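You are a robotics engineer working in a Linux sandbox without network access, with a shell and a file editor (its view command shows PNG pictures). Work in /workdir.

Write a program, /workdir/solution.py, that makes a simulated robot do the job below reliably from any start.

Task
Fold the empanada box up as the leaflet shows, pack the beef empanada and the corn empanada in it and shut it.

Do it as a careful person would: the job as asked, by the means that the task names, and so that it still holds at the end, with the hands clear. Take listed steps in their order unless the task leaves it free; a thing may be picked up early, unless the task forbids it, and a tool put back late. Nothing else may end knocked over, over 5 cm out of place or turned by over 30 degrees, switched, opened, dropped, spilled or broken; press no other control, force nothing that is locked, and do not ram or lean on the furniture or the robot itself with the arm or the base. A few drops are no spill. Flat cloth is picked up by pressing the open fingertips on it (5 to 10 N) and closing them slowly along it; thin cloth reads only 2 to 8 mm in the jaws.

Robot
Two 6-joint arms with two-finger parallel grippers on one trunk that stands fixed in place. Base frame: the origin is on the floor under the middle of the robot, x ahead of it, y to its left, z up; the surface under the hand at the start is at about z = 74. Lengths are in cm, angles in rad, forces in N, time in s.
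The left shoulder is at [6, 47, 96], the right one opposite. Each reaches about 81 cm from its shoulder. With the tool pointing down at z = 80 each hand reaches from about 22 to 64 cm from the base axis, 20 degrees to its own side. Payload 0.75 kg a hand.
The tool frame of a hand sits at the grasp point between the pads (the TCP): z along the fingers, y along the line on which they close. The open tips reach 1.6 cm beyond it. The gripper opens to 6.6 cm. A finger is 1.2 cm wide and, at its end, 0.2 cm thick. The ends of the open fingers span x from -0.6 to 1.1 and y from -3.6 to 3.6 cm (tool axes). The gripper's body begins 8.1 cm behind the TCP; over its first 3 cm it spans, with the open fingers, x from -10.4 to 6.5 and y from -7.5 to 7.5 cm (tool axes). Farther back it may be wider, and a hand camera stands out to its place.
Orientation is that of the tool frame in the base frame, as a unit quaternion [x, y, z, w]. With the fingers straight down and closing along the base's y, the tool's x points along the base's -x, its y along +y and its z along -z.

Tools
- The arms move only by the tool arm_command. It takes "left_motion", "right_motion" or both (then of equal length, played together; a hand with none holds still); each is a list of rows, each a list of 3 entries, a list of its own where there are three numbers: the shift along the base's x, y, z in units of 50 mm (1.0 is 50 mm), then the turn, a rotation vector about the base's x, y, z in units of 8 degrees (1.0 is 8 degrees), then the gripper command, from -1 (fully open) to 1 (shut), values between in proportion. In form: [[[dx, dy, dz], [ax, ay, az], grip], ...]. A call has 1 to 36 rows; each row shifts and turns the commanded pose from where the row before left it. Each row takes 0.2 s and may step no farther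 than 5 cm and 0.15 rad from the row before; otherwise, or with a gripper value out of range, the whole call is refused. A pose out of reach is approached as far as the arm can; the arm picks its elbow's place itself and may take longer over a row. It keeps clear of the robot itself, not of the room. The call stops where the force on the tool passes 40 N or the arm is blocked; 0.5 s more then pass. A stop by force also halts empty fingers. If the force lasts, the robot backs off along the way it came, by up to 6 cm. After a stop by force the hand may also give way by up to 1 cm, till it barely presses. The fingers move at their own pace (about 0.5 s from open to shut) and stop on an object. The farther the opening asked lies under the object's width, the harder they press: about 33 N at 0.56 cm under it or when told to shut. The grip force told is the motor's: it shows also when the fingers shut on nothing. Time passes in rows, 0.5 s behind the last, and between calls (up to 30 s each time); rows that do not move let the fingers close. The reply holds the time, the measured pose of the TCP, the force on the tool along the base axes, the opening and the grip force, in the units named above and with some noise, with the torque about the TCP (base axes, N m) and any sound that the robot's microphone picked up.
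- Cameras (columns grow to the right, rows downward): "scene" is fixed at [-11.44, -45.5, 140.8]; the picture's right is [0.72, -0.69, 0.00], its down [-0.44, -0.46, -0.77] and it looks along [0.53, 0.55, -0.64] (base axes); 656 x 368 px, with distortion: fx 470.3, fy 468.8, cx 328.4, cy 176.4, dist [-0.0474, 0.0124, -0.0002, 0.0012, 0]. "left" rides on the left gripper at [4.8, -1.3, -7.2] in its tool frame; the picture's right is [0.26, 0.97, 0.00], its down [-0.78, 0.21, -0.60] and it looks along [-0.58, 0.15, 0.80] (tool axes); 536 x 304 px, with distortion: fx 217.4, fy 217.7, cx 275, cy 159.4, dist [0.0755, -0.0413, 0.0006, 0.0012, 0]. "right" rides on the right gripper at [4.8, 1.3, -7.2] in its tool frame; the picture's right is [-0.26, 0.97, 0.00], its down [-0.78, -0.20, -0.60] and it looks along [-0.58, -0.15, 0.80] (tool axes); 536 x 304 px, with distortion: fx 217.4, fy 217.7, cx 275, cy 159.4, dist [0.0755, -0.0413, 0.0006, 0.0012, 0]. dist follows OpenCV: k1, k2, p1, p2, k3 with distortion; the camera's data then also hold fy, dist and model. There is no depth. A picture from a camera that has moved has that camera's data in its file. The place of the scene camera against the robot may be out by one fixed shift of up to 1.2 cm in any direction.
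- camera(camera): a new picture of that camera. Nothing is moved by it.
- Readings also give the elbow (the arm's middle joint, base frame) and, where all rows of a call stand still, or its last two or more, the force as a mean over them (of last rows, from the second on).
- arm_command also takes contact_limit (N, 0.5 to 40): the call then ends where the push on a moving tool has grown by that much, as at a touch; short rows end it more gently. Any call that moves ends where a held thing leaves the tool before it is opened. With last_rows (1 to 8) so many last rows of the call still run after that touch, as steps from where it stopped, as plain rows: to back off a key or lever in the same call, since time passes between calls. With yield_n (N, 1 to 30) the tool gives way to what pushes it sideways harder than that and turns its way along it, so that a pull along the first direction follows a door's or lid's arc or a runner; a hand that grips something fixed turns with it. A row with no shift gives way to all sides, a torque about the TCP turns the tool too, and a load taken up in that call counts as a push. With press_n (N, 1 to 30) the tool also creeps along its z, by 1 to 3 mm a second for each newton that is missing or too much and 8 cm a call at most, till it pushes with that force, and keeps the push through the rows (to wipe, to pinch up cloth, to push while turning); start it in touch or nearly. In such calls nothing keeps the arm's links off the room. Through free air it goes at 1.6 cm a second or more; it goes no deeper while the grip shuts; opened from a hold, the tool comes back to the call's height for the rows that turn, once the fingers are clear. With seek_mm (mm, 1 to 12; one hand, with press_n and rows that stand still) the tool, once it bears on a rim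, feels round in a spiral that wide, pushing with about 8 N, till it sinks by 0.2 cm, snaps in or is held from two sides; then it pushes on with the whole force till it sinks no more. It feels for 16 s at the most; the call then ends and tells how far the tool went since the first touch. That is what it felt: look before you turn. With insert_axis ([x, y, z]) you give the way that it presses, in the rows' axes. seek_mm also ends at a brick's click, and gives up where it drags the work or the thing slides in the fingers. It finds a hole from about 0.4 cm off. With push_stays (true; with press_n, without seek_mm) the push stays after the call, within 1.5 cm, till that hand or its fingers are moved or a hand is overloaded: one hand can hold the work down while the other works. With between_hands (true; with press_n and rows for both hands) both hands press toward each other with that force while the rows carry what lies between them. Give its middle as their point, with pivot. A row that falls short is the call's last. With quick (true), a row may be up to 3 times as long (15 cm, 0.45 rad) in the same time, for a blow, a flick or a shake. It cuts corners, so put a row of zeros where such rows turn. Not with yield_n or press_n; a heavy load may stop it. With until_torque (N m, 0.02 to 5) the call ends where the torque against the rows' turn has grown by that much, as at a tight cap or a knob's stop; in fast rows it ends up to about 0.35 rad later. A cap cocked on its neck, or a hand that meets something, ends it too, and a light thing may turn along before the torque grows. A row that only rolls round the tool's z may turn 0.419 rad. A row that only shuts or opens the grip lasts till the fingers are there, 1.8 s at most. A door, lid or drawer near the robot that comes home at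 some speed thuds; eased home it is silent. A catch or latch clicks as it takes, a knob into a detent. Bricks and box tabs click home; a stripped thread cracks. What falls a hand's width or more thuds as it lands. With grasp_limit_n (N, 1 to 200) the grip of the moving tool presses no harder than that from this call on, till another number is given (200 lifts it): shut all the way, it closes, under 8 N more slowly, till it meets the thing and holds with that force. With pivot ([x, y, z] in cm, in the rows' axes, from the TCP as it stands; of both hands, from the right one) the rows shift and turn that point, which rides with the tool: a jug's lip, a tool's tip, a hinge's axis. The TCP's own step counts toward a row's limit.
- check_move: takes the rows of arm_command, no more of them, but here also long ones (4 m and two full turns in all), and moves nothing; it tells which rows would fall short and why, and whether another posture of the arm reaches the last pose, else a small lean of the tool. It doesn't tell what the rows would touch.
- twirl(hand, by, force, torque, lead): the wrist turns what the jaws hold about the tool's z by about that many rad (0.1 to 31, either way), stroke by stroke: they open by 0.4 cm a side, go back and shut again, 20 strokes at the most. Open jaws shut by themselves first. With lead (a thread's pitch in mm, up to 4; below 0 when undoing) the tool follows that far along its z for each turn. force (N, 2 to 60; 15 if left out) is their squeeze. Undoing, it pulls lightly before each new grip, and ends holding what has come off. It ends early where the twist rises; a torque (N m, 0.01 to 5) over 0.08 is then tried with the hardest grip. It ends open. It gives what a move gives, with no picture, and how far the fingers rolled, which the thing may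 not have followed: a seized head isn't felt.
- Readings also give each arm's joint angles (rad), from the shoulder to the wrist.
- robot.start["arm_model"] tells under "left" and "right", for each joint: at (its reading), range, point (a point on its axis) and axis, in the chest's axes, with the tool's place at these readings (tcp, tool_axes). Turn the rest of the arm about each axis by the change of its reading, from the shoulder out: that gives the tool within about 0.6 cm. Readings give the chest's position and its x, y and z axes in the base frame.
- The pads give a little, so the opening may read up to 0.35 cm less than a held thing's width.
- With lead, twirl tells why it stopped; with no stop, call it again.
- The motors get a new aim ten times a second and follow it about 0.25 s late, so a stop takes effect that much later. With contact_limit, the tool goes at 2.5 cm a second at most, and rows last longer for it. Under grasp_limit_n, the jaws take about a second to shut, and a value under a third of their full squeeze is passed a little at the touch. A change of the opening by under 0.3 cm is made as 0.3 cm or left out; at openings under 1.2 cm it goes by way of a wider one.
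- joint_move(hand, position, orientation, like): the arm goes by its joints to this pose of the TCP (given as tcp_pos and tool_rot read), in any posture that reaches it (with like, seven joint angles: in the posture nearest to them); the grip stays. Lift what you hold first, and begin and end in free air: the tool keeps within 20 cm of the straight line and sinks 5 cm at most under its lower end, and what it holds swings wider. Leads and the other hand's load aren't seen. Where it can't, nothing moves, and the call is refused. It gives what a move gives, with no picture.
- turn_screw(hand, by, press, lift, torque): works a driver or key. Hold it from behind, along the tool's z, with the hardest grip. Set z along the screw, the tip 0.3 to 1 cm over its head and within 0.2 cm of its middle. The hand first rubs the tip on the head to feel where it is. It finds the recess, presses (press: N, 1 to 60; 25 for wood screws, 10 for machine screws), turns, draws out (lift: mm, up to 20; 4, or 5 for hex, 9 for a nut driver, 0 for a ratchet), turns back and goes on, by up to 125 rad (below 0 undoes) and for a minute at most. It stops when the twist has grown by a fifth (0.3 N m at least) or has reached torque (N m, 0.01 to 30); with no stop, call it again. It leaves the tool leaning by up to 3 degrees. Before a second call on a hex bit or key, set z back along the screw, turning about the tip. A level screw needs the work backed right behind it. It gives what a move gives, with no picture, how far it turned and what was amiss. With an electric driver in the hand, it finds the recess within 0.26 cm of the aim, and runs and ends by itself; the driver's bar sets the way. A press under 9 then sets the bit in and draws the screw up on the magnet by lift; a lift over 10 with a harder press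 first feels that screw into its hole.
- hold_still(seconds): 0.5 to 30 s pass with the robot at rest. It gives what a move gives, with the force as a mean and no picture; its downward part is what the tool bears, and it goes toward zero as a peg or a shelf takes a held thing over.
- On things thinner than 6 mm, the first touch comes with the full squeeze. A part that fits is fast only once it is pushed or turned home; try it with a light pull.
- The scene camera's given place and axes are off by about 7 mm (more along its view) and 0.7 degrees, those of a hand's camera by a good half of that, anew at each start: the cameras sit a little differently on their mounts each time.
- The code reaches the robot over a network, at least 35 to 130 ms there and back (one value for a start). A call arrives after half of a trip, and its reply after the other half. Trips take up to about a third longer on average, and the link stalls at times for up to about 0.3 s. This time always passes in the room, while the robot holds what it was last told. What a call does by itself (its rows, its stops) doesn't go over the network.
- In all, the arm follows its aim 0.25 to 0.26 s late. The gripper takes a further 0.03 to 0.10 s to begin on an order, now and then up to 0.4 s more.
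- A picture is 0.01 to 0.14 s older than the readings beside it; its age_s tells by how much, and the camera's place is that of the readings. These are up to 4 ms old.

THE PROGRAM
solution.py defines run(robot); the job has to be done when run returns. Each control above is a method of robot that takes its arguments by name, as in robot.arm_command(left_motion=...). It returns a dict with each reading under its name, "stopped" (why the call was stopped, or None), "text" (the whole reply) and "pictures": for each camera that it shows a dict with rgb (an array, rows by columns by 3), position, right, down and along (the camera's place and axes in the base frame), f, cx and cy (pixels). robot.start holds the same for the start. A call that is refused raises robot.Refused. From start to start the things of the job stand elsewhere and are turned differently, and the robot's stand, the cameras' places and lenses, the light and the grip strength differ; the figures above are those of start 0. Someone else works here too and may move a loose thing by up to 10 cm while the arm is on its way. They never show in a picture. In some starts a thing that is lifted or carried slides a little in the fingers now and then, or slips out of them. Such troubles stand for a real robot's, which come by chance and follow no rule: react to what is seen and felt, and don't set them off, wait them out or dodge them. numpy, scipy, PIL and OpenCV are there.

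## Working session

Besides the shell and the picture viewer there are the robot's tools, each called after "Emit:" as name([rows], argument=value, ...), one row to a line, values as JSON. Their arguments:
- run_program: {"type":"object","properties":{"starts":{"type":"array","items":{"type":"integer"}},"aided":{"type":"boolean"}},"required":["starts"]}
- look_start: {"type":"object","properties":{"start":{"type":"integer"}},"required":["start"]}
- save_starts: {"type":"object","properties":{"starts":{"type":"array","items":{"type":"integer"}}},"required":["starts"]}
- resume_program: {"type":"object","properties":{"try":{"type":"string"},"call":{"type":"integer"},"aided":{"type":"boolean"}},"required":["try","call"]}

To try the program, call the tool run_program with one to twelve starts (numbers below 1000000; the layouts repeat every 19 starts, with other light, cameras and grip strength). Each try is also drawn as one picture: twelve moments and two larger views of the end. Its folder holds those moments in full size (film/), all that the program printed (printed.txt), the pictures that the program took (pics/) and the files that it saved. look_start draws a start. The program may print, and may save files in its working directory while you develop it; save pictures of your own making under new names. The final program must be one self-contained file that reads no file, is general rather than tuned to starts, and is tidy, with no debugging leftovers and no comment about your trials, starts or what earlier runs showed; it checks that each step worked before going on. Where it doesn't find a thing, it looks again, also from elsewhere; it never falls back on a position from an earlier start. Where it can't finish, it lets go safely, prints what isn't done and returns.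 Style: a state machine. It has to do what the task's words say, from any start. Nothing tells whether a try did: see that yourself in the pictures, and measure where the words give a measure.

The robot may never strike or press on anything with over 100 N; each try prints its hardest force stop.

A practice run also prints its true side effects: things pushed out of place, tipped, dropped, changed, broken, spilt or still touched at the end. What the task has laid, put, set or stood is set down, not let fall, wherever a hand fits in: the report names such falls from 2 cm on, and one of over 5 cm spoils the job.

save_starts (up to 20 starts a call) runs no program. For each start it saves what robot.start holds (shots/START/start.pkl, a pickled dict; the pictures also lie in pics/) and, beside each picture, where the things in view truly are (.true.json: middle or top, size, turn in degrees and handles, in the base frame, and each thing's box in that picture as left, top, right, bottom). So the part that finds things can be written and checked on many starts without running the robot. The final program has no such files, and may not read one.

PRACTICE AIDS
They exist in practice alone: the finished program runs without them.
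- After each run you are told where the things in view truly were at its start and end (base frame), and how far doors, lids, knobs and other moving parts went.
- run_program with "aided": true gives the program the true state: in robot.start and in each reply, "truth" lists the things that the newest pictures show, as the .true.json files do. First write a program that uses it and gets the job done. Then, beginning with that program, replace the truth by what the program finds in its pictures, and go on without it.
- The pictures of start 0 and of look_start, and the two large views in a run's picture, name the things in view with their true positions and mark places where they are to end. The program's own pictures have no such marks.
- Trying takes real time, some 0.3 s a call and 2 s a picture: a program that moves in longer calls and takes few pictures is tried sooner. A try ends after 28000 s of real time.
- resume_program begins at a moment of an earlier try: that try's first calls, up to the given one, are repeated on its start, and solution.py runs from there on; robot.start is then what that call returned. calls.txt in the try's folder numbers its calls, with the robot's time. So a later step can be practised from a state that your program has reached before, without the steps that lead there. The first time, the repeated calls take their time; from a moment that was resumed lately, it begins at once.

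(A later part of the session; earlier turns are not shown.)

```bash
cd /workdir && cat src/d_room.py src/e_plan.py src/f_steps.py
```

```text
# ---------------------------------------------------------------- keeping clear

PLATE_FRONT, PLATE_TOP = 18.0, 83.5
BOARD_HALF, BOARD_LOADED = vec(7.5, 10.5), 3.5
LEAFLET_HALF, LEAFLET_DEEP, LEAFLET_HIGH = 21.0, 19.3, 26.5
FINGER_BALLS = vec([0.4, 0.2, 0.7, 0.8], [0.4, 0.6, -1.3, 1.4], [0.3, 1.3, -3.8, 2.2], [0.1, 2.0, -6.3, 2.6])
BODY_BALLS = vec([0, 5.2, -10, 2.6], [0, -5.2, -10, 2.6], [0, 0, -10, 3.0], [-4.5, 0, -13, 2.6], [-8, 0, -12, 3.2],
                 [4.2, 0, -9, 2.4], [0, 0, -14.5, 3.8], [0, 0, -19.5, 3.6])
FINGER_HULL = vec([-0.08, 0, 1.67], [0.91, 0, 1.67], [0.91, 0.2, 1.67], [-1.8, 0, -5.6], [2.35, 1.7, -3.2], [-1.8, 5, -5.6],
                  [1.6, 5, -4.4])
RADII = np.concatenate([FINGER_BALLS[:, 3].repeat(2), BODY_BALLS[:, 3]])
BODY = slice(2 * len(FINGER_BALLS), None)


def hand_balls(p, R, gap):
    """Centres of balls (RADII) that cover a hand, from the fingertips to the wrist."""
    sides = np.tile([1, -1], len(FINGER_BALLS))
    local = np.concatenate([FINGER_BALLS[:, :3].repeat(2, 0), BODY_BALLS[:, :3]])
    local[:len(sides), 1] *= sides
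    spread = np.concatenate([sides, np.zeros(len(BODY_BALLS))])[:, None] * EY / 2
    local = local + spread * np.asarray(gap)[..., None, None]
    return p[..., None, :] + local @ np.swapaxes(R, -1, -2)


def forearm_balls(hand, q):
    elbow, wrist = linkage(hand, q)[2][2:4]
    return wrist + np.outer([0.2, 0.4, 0.6, 0.8], elbow - wrist)


def apart(a, radii_a, b, radii_b):
    """The gap between each set of balls in `a` and each set in `b`."""
    gaps = [(cdist(a.reshape(-1, 3), balls) - radii_b).min(1).reshape(len(a), -1) - radii_a for balls in b]
    return np.min(gaps, 2).T


def beyond_rectangle(points, pose, half):
    """Level distance of points from a rectangle at pose (x, y, yaw); negative inside."""
    local = np.abs((points[..., :2] - pose[:2]) @ turn_z(pose[2])[:2, :2]) - half
    return norm(np.maximum(local, 0), axis=-1) + np.minimum(local.max(-1), 0)


def card_points(angles):
    """Points on the edges and across the faces of all panels, in the box frame, and their panels."""
    R, t = panel_frames(angles)
    middles = vec([[*outline.mean(0), HALF] for outline in OUTLINE])
    rim, panel = EDGE_POINT[::2], EDGE_PANEL[::2]
    points = np.concatenate([rim, (rim + middles[panel])[::2] / 2, middles])
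    panel = np.concatenate([panel, panel[::2], np.arange(COUNT)])
    return apply(R[panel], points) + t[panel], panel


def standing_points(*states):
    """Points of the panels that stand up from the table in any of these states."""
    points = np.concatenate([card_points(angles)[0] for angles in states])
    return np.concatenate([points[points[:, 2] > 0.9], [[0, 0, -99]]])


class Room:
    """The table top (a convex outline), the serving board and the leaflet's foot (x, y, yaw each)."""

    def __init__(self):
        self.table = self.board = self.leaflet = None

    def clearance(self, points):
        """Distance of points from the robot's plate, the loaded board and the leaning leaflet."""
        x, height = points[..., 0], points[..., 2] - TABLE
        gap = np.hypot(np.maximum(x - PLATE_FRONT, 0), np.maximum(points[..., 2] - PLATE_TOP, 0))
        if self.board is not None:
            gap = np.minimum(gap, np.hypot(np.maximum(beyond_rectangle(points, self.board, BOARD_HALF), 0),
                                           np.maximum(height - BOARD_LOADED, 0)))
        if self.leaflet is not None:
            local = (points[..., :2] - self.leaflet[:2]) @ turn_z(self.leaflet[2])[:2, :2]
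            slope = unit(vec(LEAFLET_DEEP, LEAFLET_HIGH))
            face = np.maximum(height * slope[0] - local[..., 0] * slope[1], height - LEAFLET_HIGH)
            gap = np.minimum(gap, np.hypot(np.maximum(face, 0), np.maximum(np.abs(local[..., 1]) - LEAFLET_HALF, 0)))
        return gap

    def flat_clearance(self, points):
        """Level distance of points on the table from the board and the leaflet."""
        gap = np.full(points.shape[:-1], 99.0)
        if self.board is not None:
            gap = beyond_rectangle(points, self.board, BOARD_HALF)
        if self.leaflet is not None:
            middle = self.leaflet + turn_z(self.leaflet[2]) @ EX * LEAFLET_DEEP / 2
            gap = np.minimum(gap, beyond_rectangle(points, middle, vec(LEAFLET_DEEP / 2, LEAFLET_HALF)))
        return gap

    def inside_table(self, points):
        return -beyond_outline(self.table, points[..., :2])


# ---------------------------------------------------------------- choosing where the hands go
# Scores are 0 at the limit of what can be done and 1 where it is comfortable.

OTHER = {'left': 'right', 'right': 'left'}
HOLD_FORCE = 23.0


def on_table(pose):
    """Origin and axes of a box at pose (x, y, yaw)."""
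    return vec(pose[0], pose[1], TABLE), turn_z(pose[2])


class Poses:
    """Tool poses in the box frame; the last axis runs over the moments of one stroke."""

    def __init__(self, strokes):
        self.p, self.R, self.gap = (vec([[key[k] for key in keys] for keys in strokes]) for k in range(3))
        self.balls = hand_balls(self.p, self.R, self.gap)
        self.above_table = (self.balls[..., 2] - RADII)[..., BODY].min((1, 2))

    def comfort(self, rig, hand, pose, spare=0.0, among=slice(None)):
        """How well an arm reaches each stroke and keeps clear of the room, with the box at `pose`."""
        origin, axes = on_table(pose)
        q = rig.belief.joints(hand, origin + self.p[among] @ axes.T, axes @ self.R[among], sag=False)
        score = np.minimum((joint_margin(q).min(-1) - 0.02 - spare) / 0.12, self.above_table[among] / 1.5)
        near = score > 0
        gaps = rig.room.clearance(origin + self.balls[among][near] @ axes.T) - RADII
        score[near] = np.minimum(score[near], (gaps.min((1, 2)) - 0.5) / 2.5)
        return score


class Hold:
    """Fingertips pressed on a spot of the box."""

    def __init__(self, spot, R, lean, gap):
        self.spot, self.R, self.lean, self.gap = spot, R, lean, gap
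        self.pivot = TIP - 0.5 * EX * np.sign(np.round(R[2, 0], 2))
        self.key = spot - R @ self.pivot, R, gap


def clear_of(holds, standing):
    balls = Poses([[hold.key] for hold in holds]).balls[:, 0]
    free = (cKDTree(standing).query(balls)[0] - RADII).min(1) > 0.7
    return [hold for hold, ok in zip(holds, free) if ok]


def holds_on(panels, standing):
    """Ways to press both open fingertips on these flat panels, clear of the standing ones."""
    outlines = [OUTLINE[INDEX[name]] for name in panels]
    spots = vec([(x, y, 2 * HALF) for x in np.arange(-9.9, 10, 3.3) for y in np.arange(-15.3, 26, 2.9)])
    holds = []
    for heading in rad(np.arange(0, 360, 30)):
        toward = turn_z(heading) @ EX
        across = np.cross(toward, UP)
        rim = spots[:, None, :2] + vec([a * 4.2 * across + b * 0.9 * toward for a in (1, -1) for b in (1, -1)])[:, :2]
        inside = (np.min([beyond_outline(outline, rim) for outline in outlines], 0) < 0).all(1)
        for lean in (-18, 5, 20, 31, 40):
            R = tool_axes(leaning(toward, lean), -across)
            holds += [Hold(spot, R, lean, OPEN) for spot in spots[inside]]
    return clear_of(holds, standing)


def holds_from_behind(standing):
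    """Ways to press the shut fingertips on the floor, reaching in between the back ears."""
    return clear_of([Hold(vec(x, y, 2 * HALF), tool_axes(leaning(turn_z(rad(skew)) @ -EY, lean), closing), lean, 0)
                     for x in (-2, 0, 2) for y in (2, 3.5, 5) for skew in range(-45, 46, 15) for lean in (20, 31, 40)
                     for closing in (np.cross(turn_z(rad(skew)) @ EY, UP), -np.cross(turn_z(rad(skew)) @ EY, UP), UP, -UP)],
                    standing)


class Job:
    """A step done by one hand while the other presses the box on the table.

    A subclass gives `ways` to do it, their `keys` (tool poses) and `load` (the twist on the holding hand).
    """

    def prepare(self, holds):
        self.holds = holds
        self.work = Poses([self.keys(way) for way in self.ways])
        self.hold = Poses([[hold.key] for hold in holds])
        gaps = apart(self.hold.balls[:, 0], RADII, self.work.balls.reshape(len(self.ways), -1, 3),
                     np.tile(RADII, self.work.p.shape[1])).T
        spots = vec([hold.spot for hold in holds])
        twist = vec([self.load(way, spots) for way in self.ways])
        self.together = np.minimum((gaps - 1.0) / 3.0, (125 - twist) / 70)
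        self.liking = (vec([self.like(way) for way in self.ways])[:, None] - twist / 500
                       - vec([abs(hold.lean) for hold in holds]) / 400)

    def like(self, way):
        return 0.0

    def stance(self, rig, pose, least=0.0):
        """The best (score, working hand, way, hold) with the box at `pose`; None if all score under `least`."""
        best = None
        for hand in SIGN:
            work = self.work.comfort(rig, hand, pose)
            ways = np.flatnonzero(work > least)
            holds = np.flatnonzero((self.together[ways] > least).any(0))
            if len(holds) == 0:
                continue
            hold = self.hold.comfort(rig, OTHER[hand], pose, 0.06, holds)
            score = np.minimum(np.minimum(work[ways, None], hold), self.together[np.ix_(ways, holds)])
            liked = np.where(score > least, np.minimum(score, 1) + self.liking[np.ix_(ways, holds)], -np.inf)
            i, j = np.unravel_index(liked.argmax(), liked.shape)
            if score[i, j] > least and (best is None or liked[i, j] > best[0]):
                best = (liked[i, j], min(score[i, j], 1), hand, self.ways[ways[i]], self.holds[holds[j]])
        return best and best[1:]


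# ---------------------------------------------------------------- folding

TRAY_FLAT = ('floor', 'front', 'top', 'inner', 'back')
CREASING = 20


def with_angle(angles, name, degrees):
    return np.where(np.arange(COUNT) == INDEX[name], rad(degrees), angles)


def lying_flat(angles, names):
    """Those of these panels that lie on the table."""
    return [name for name in names if np.abs(angles[MOVED_BY[INDEX[name]]]).sum() < rad(6)]


class EdgeLift(Job):
    """Carries a flat panel's edge up on a leaning fingertip."""

    PUSH, CARRY, STRAIGHTEN = 9.0, 40, 0

    def __init__(self, name, width, places, leans, skews=(0, -30, 30)):
        i = INDEX[name]
        self.name, self.width, self.hinge, self.out, self.axis = name, width, HINGE[i], OUT[i], AXIS[i]
        self.ways = [(place, skew, side, lean) for place in places for skew in skews for side in (1, -1)
                     for lean in leans]

    def like(self, way):
        return -abs(way[1]) / 150 - way[3] / 150

    def load(self, way, spots):
        return self.PUSH * np.abs((spots - self.hinge) @ self.axis - way[0])

    def tool(self, way):
        """The tool's axes, and the leading corner of its lower fingertip."""
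        _, skew, side, lean = way
        out = turn_z(rad(skew)) @ self.out
        R = tool_axes(leaning(-out, lean), side * out)
        return R, finger(side) - 0.5 * EX * np.sign(np.round(R[:, 0] @ self.out, 3))

    def at(self, way, out, height):
        return self.hinge + way[0] * self.axis + out * self.out + (height - HALF) * UP

    def along(self, degrees):
        return np.cos(rad(degrees)) * self.out + np.sin(rad(degrees)) * UP

    def on(self, way, degrees, radius, under=0.0):
        return self.hinge + way[0] * self.axis + radius * self.along(degrees) - under * self.along(degrees + 90)

    def hover(self, way):
        R, pivot = self.tool(way)
        return self.at(way, self.width + 0.7, 4.0), R, pivot, OPEN

    def touch_down(self, rig, arm, way):
        """Set the fingertip on the table outside the edge; returns the height that it reads there."""
        R, pivot = self.tool(way)
        landing = self.at(way, self.width + 0.6, 0)
        rig.play(rig.path(arm).to(landing + 0.7 * UP, R, pivot, OPEN).to(landing, push=-4 * UP, step=0.25).to(rows=1))
        return rig.on_box(arm.point(pivot))[2] * UP

    def lift_edge(self, rig, arm, holder, way):
        """Press on the edge and carry it up far enough to leave a lasting bend; returns the table's level."""
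        level = self.touch_down(rig, arm, way)
        path = rig.path(arm).to(self.at(way, self.width, 0) + level, push=-self.PUSH * self.out - 2 * UP, rows=6)
        for height in np.concatenate([np.arange(1, 7) * 0.07, np.arange(0.7, rad(self.CARRY) * self.width, 0.35)]):
            degrees = deg(height / self.width)
            R = self.tool((*way[:3], way[3] - np.interp(degrees, (8, 30), (0, self.STRAIGHTEN))))[0]
            path.put(self.on(way, degrees, self.width, HALF) + level, R, push=-self.PUSH * self.along(degrees)
                     + min(self.PUSH / 4, 6 * height - 2) * self.along(degrees + 90))
        rig.play(path, rig.path(holder).to(rows=2).to(push=(self.PUSH - 5) * self.out - HOLD_FORCE * UP, rows=4))
        return level

    def let_down(self, rig, arm, holder, way):
        rig.play(rig.path(arm).to(self.on(way, 0.6 * self.CARRY, self.width + 0.6), push=ZERO, rows=4)
                 .to(self.at(way, self.width + 0.9, 0.5), self.tool(way)[0], step=1.0),
                 rig.path(holder).to(push=-HOLD_FORCE * UP, rows=4))


class SideStart(EdgeLift):
    """Gets a side off the table: lifts the tip of one of its ears, grips that and pulls the side up by it."""

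    PUSH, CARRY, RAISE = 7.0, 45, 42

    def __init__(self, ear, angles):
        super().__init__(ear, WIDTH[INDEX[ear]], (0,), (14, 26), (0,))
        self.side = PARENT[INDEX[ear]]
        self.prepare(holds_on(['floor'], standing_points(angles, with_angle(angles, NAMES[self.side], self.RAISE))))

    def load(self, way, spots):
        return np.maximum(super().load(way, spots), 60 - 12 * spots @ self.out)

    def grip(self, way, raised=0.0):
        """The fingertips' place and the tool's axes on the ear, with the side at this angle."""
        slope, swing = 90 - max(way[3], 33), turn(rad(raised) * AXIS[self.side])
        return (HINGE[self.side] + swing @ (self.on(way, slope, 2.6) - HINGE[self.side]),
                swing @ tool_axes(-self.along(slope), way[2] * self.out))

    def keys(self, way):
        R, pivot = self.tool(way)
        grips = (self.grip(way, raised) for raised in (0, self.RAISE))
        return [(self.at(way, self.width + 1, 0) - R @ pivot, R, OPEN)] + [(p - R @ TIP, R, 3) for p, R in grips]

    def perform(self, rig, arm, holder, way):
        for attempt in range(4):
            if attempt or rig.belief.angle(self.name) < 12:
                self.lift_edge(rig, arm, holder, way)
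                self.let_down(rig, arm, holder, way)
            point, R = self.grip(way)
            path = rig.path(arm).to(self.at(way, self.width + 0.9, 0.5), R, finger(way[2]))
            path.to(self.at(way, self.width - 0.9, 0.55), rows=3).to(point, pivot=TIP, gap=4.0, rows=3)
            rig.play(path.to(gap=0, rows=4).to(rows=2))
            if arm.holds_card():
                break
            rig.play(rig.path(arm).to(gap=OPEN, rows=2).to(*self.hover(way)))
        else:
            raise Trouble('the ear did not come up')
        path = rig.path(arm)
        for raised in (*np.linspace(5, self.RAISE, 7), self.RAISE, self.RAISE, 30, 22, 15):
            point, R = self.grip(way, raised)
            tangent = unit(np.cross(AXIS[self.side], point - HINGE[self.side]))
            path.put(point, R, push=min(4.5, raised / 3) * tangent)
        rig.play(path)
        inward = -0.8 * np.sign(self.hinge[0]) * EX
        path = rig.path(arm).to(gap=3.0, push=ZERO, rows=3).by(-4.5 * R[:, 2])
        path.to(self.at(way, 2.8, 5) + inward, self.tool(way)[0], gap=0).to(self.at(way, 3.0, 1.6) + inward, step=1.2)
        rig.play(path.to(self.at(way, 3.7, 0.35) + inward, push=-7 * UP, rows=4).to(rows=2))
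        rig.wait(CREASING / 2)
        rig.play(rig.path(arm).by(4 * UP, push=ZERO))


class Fold(EdgeLift):
    """Folds a side, a wing or the flap right over, so that it springs back to upright."""

    def __init__(self, name, angles):
        super().__init__(name, WIDTH[INDEX[name]], (-2.3, 0, 2.3) if 'wing' in name else (-5.7, 0, 5.7),
                         (22,))
        self.over = 136 if 'side' in name else 170
        if 'side' in name:
            panels = lying_flat(angles, ('floor', 'front', 'back', 'lid'))
            self.bent_end = np.sign(angles[INDEX['back ear' + name[-1]]] - angles[INDEX['front ear' + name[-1]]])
        else:
            panels = lying_flat(angles, ('lid', 'wing+', 'wing-', 'flap'))
        self.prepare(holds_on([other for other in panels if other != name],
                              standing_points(*(with_angle(angles, name, a) for a in (30, 90, 130, self.over)))))

    def load(self, way, spots):
        if 'side' not in self.name:
            return super().load(way, spots)
        y, pushed = spots[:, 1], self.at(way, 0, 0)[1]
        tipping = np.select([y > 12.15, y > 7.65, y < -7.65], [12.15 - pushed, 7.65 - pushed, pushed + 7.65])
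        pinning_ear = (y * self.bent_end > 1) & (y < 13)
        return np.max([0.7 * super().load(way, spots), 10 * tipping, 100 * pinning_ear], 0)

    def keys(self, way):
        R, pivot = self.tool(way)
        points = (self.at(way, self.width + 0.8, 0), self.on(way, 70, self.width + 2),
                  self.on(way, self.over, self.width - 1, 0.3))
        return [(point - R @ pivot, R, OPEN) for point in points]

    def perform(self, rig, arm, holder, way):
        level = self.touch_down(rig, arm, way)
        radius = self.width - 1.1

        def sweep(path, angles):
            for degrees in angles:
                path.put(self.on(way, degrees, radius + np.interp(degrees, (15, 60), (0.6, 0)), 0.2), path.R,
                         push=(2 + 8 * (degrees / 176)**2) * self.along(degrees + 90))
            return path

        path = rig.path(arm).to(self.at(way, self.width - 0.5, 0) + level, push=-3 * self.out - 1.5 * UP, rows=5)
        rig.play(sweep(path, [7, 12, *np.linspace(19, self.over, 14)]).to(rows=2))
        rig.wait(CREASING)
        path = sweep(rig.path(arm), np.linspace(self.over - 10, 100, 4))
        rig.play(path.to(self.on(way, 65, radius + 0.5, 0.3), push=ZERO, rows=3).by(4 * UP))


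class Twist(Job):
    """Grips a panel that stands free and twists it round its crease.

    The fingertips go to `spot` of the flat blank; they point along `down`, slanted toward the crease.
    """

    def __init__(self, name, angles, spot, down, slants, holds):
        self.name, self.angles, self.spot, self.down = name, angles, vec(*spot, HALF), down
        self.now = deg(angles[INDEX[name]])
        self.sweep = np.linspace(self.now, self.OVER, 4)
        self.ways = [(slant, side) for slant in slants for side in (1, -1)]
        self.prepare(holds_on(lying_flat(angles, holds), standing_points(*map(self.state, self.sweep))))

    def state(self, degrees):
        return with_angle(self.angles, self.name, degrees)

    def like(self, way):
        return -abs(way[0] - self.ways[0][0]) / 100

    def load(self, way, spots):
        return 2 * norm(spots - self.grip(way, 90)[0], axis=1)

    def grip(self, way, degrees):
        """The fingertips' place and the tool's axes with the panel at this angle."""
        (slant, side), i = way, INDEX[self.name]
        R, t = panel_frames(self.state(degrees))
        fingers = np.cos(rad(slant)) * self.down - np.sin(rad(slant)) * OUT[i]
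        return R[i] @ self.spot + t[i], R[i] @ tool_axes(fingers, side * UP)

    def hover(self, way):
        point, R = self.grip(way, self.now)
        return point - 5 * R[:, 2], R, TIP, OPEN

    def keys(self, way):
        return [(point - R @ TIP, R, 3) for point, R in (self.grip(way, a) for a in self.sweep)]

    def twist(self, rig, arm, way, seconds):
        def turning(start, end):
            path = rig.path(arm)
            for degrees in np.linspace(start, end, 2 + int(abs(end - start) / 7))[1:]:
                path.put(*self.grip(way, degrees))
            return path

        point, R = self.grip(way, self.now)
        rig.play(rig.path(arm).to(point - 3.5 * R[:, 2], R, TIP, 5.5).to(point, step=1.2).to(gap=0, rows=5).to(rows=2))
        if not arm.holds_card():
            raise Trouble(f'the {self.name} is not in the fingers')
        rig.play(turning(self.now, self.OVER), holding=True)
        rig.wait(seconds)
        path = turning(self.OVER, 0.6 * self.OVER).to(gap=3.0, rows=4)
        rig.play(path.by(-5 * path.R[:, 2], step=1.5))

    def perform(self, rig, arm, holder, way):
        self.twist(rig, arm, way, CREASING)


class Ear(Twist):
    """Folds an ear of a standing side in, so that it will spring against the wall that comes up behind it."""

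    OVER = 122

    def __init__(self, name, angles):
        i, side = INDEX[name], PARENT[INDEX[name]]
        spot = HINGE[side] + HINGE[i, 1] * EY + 1.9 * OUT[side] + 2.9 * OUT[i]
        super().__init__(name, with_angle(angles, NAMES[side], 87), spot[:2], -OUT[side], (0, 15, -15),
                         TRAY_FLAT + ('lid',))


class Wing(Twist):
    """Bends a wing of the raised lid forward, then pushes it over and pinches it flat against the lid."""

    OVER = 118
    # the front finger's way: how far out from the lid's middle, how far before the lid, the jaws' gap
    PINCH = ((12.3, 2.3, 4.0), (6.6, 2.3, 4.0), (5.3, 1.9, 2.1), (5.2, 0.5, 0))

    def __init__(self, name, angles):
        super().__init__(name, angles, (10.0 * OUT[INDEX[name], 0], 22.8), -EY, (22, 32), ('floor',))

    def stop(self, way, out, before, gap, higher=0.0):
        R, t = (part[INDEX['lid']] for part in panel_frames(self.angles))
        point = vec(out * np.sign(self.spot[0]), 21.9 + higher, HALF + before)
        return R @ point + t, R @ tool_axes(-EY, way[1] * UP), finger(way[1], gap), gap

    def keys(self, way):
        stops = (self.stop(way, *stop) for stop in (self.PINCH[0], self.PINCH[-1]))
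        return super().keys(way) + [(point - R @ pivot, R, gap) for point, R, pivot, gap in stops]

    def perform(self, rig, arm, holder, way):
        if self.now < 55:
            self.twist(rig, arm, way, 5)
        path = rig.path(arm).to(*self.stop(way, *self.PINCH[0], 5.0))
        for stop in self.PINCH:
            path.to(*self.stop(way, *stop), step=0.8, rows=3)
            rig.play(path); path = rig.path(arm)
        rig.wait(5)
        path = rig.path(arm).to(*self.stop(way, *self.PINCH[1]), rows=4).to(*self.stop(way, *self.PINCH[0]), step=1.2)
        rig.play(path.to(*self.stop(way, *self.PINCH[0], 9.0)))


class Flap(Twist):
    """Bends the flap of the raised lid, drawing the lid back meanwhile so that the hand has less far to turn."""

    OVER, DRAWN_BACK = 104, 16

    def __init__(self, angles):
        super().__init__('flap', angles, (0, 27.7), EX, (90, 70, 110), ('floor',))

    def state(self, degrees):
        rest = deg(self.angles[INDEX['back']])
        return with_angle(super().state(degrees), 'back', np.interp(degrees, (62, self.OVER), (rest, self.DRAWN_BACK)))


class LidLift(EdgeLift):
    """Lifts the lid by the flap's edge and stands it up once, so that it stays in the air."""

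    PUSH, CARRY, OVER = 5.0, 7, 95

    def __init__(self, angles):
        super().__init__('back', 22.38, (-3.5, 0, 3.5), (22,))
        self.prepare(holds_on(['floor'], standing_points(angles, with_angle(angles, 'back', self.OVER))))

    def under(self, way, degrees):
        return (self.on(way, degrees, 19.7, HALF), *self.tool((*way[:3], np.interp(degrees, (40, 95), (40, 22)))))

    def keys(self, way):
        stops = [(self.at(way, self.width + 1, 0), *self.tool(way))] + [self.under(way, a) for a in (9, 50, self.OVER)]
        return [(point - R @ pivot, R, OPEN) for point, R, pivot in stops]

    def perform(self, rig, arm, holder, way):
        self.lift_edge(rig, arm, holder, way)
        path = rig.path(arm).to(R=self.under(way, 9)[1], push=-2 * self.out).to(*self.under(way, 9), push=ZERO, step=0.7)
        rig.play(path, rig.path(holder).to(push=-HOLD_FORCE * UP, rows=4)); path = rig.path(arm)
        for degrees in np.linspace(14, self.OVER, 14):
            path.to(*self.under(way, degrees))
        rig.play(path)
        rig.wait(CREASING)
        path = rig.path(arm)
        for degrees in np.linspace(self.OVER, 44, 9):
            path.to(*self.under(way, degrees))
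        rig.play(path.by(-6 * path.R[:, 2]))


class FrontRoll(EdgeLift):
    """Creases the wall's top, raises the front wall, curls the inner wall over the ears and pinches it home."""

    PUSH, CARRY, STRAIGHTEN = 7.0, 62, 24
    # the outer fingertip's way: how far inside the front crease and how high, the tool's lean, the jaws' gap
    RISE = ((-6.2, 0.3, 38, OPEN), (-3.8, 0.4, 38, OPEN), (-3.3, 1.9, 38, OPEN), (-2.0, 3.1, 40, OPEN),
            (-0.3, 3.6, 44, OPEN))
    CURL = ((-0.3, 3.6, 44, 4.2), (-0.3, 3.2, 25, 4.0), (-0.3, 2.2, 12, 4.0), (-0.3, 0.5, -3, 4.0), (-0.3, 0.5, -3, 2.6))

    def __init__(self, angles):
        super().__init__('top', 5.02, (0,), (22,), (0,))
        self.prepare(holds_from_behind(standing_points(angles)))

    def load(self, way, spots):
        return np.maximum(super().load(way, spots), 10 + 14 * spots[:, 1])

    def stop(self, way, inside, height, lean, gap):
        return (vec(0, HINGE[INDEX['front'], 1] + inside, height),
                tool_axes(leaning(EY, lean), way[2] * self.out), finger(way[2], gap), gap)

    def grip(self, way, raised):
        """The fingertips' place and the tool's axes on the inner wall, with the front wall at this angle."""
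        corner = HINGE[INDEX['front']] + WIDTH[INDEX['front']] * self.along(raised)
        return corner + 2.8 * self.along(98), tool_axes(-self.along(98), way[2] * self.out)

    def keys(self, way):
        R, pivot = self.tool(way)
        stops = [(self.at(way, self.width + 1, 0), R, pivot, OPEN), (*self.grip(way, 42), TIP, OPEN)]
        stops += [self.stop(way, *stop) for stop in (self.RISE[0], self.RISE[-1], self.CURL[-1])]
        return [(point - R @ pivot, R, gap) for point, R, pivot, gap in stops]

    def crease_top(self, rig, arm, holder, way):
        level = self.lift_edge(rig, arm, holder, way)
        path = rig.path(arm).to(self.at(way, 0.8, 3.4) + level, push=-4 * self.out, step=0.5)
        rig.play(path.to(self.at(way, -1.8, 3.2) + level, step=0.5).to(rows=1),
                 rig.path(holder).to(push=-HOLD_FORCE * UP, rows=4))
        rig.wait(CREASING)
        path = rig.path(arm).to(self.at(way, 0.6, 3.2) + level, push=ZERO, step=1.0)
        rig.play(path.to(*self.grip(way, 3), TIP, 4.0, rows=3).to(gap=0, rows=4).to(rows=2))
        if not arm.holds_card():
            raise Trouble('the inner wall is not in the fingers')
        path = rig.path(arm)
        for raised in (8, 14, 20, 27, 34, 42, 42, 42, 42, 34, 25):
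            path.put(*self.grip(way, raised), push=3 * UP)
        rig.play(path)
        rig.play(rig.path(arm).to(gap=OPEN, push=ZERO, rows=4))
        return level

    def perform(self, rig, arm, holder, way):
        level = self.crease_top(rig, arm, holder, way)
        point, R, pivot, gap = self.stop(way, *self.RISE[0])
        path = rig.path(arm).to(point + vec(0, -1, 3), R, pivot).to(point + level, step=1.0)
        for stops in [[stop] for stop in self.RISE[1:] + self.CURL]:
            for stop in stops:
                point, R, pivot, gap = self.stop(way, *stop)
                push = 3 * unit(np.cross(self.axis, point - HINGE[INDEX['front']])) * (stop in self.RISE)
                path.to(point + level, R, pivot, gap, push, step=0.7, rows=3)
            rig.play(path)
            path = rig.path(arm)
        rig.play(rig.path(arm).to(self.stop(way, 0.35, 0.5, 0, 0)[0] + level, self.stop(way, 0, 0, 0, 0)[1], TIP, 0, rows=3).to(rows=4))
        rig.play(rig.path(arm).to(gap=3.0, push=ZERO, rows=4).by(6 * UP))
```

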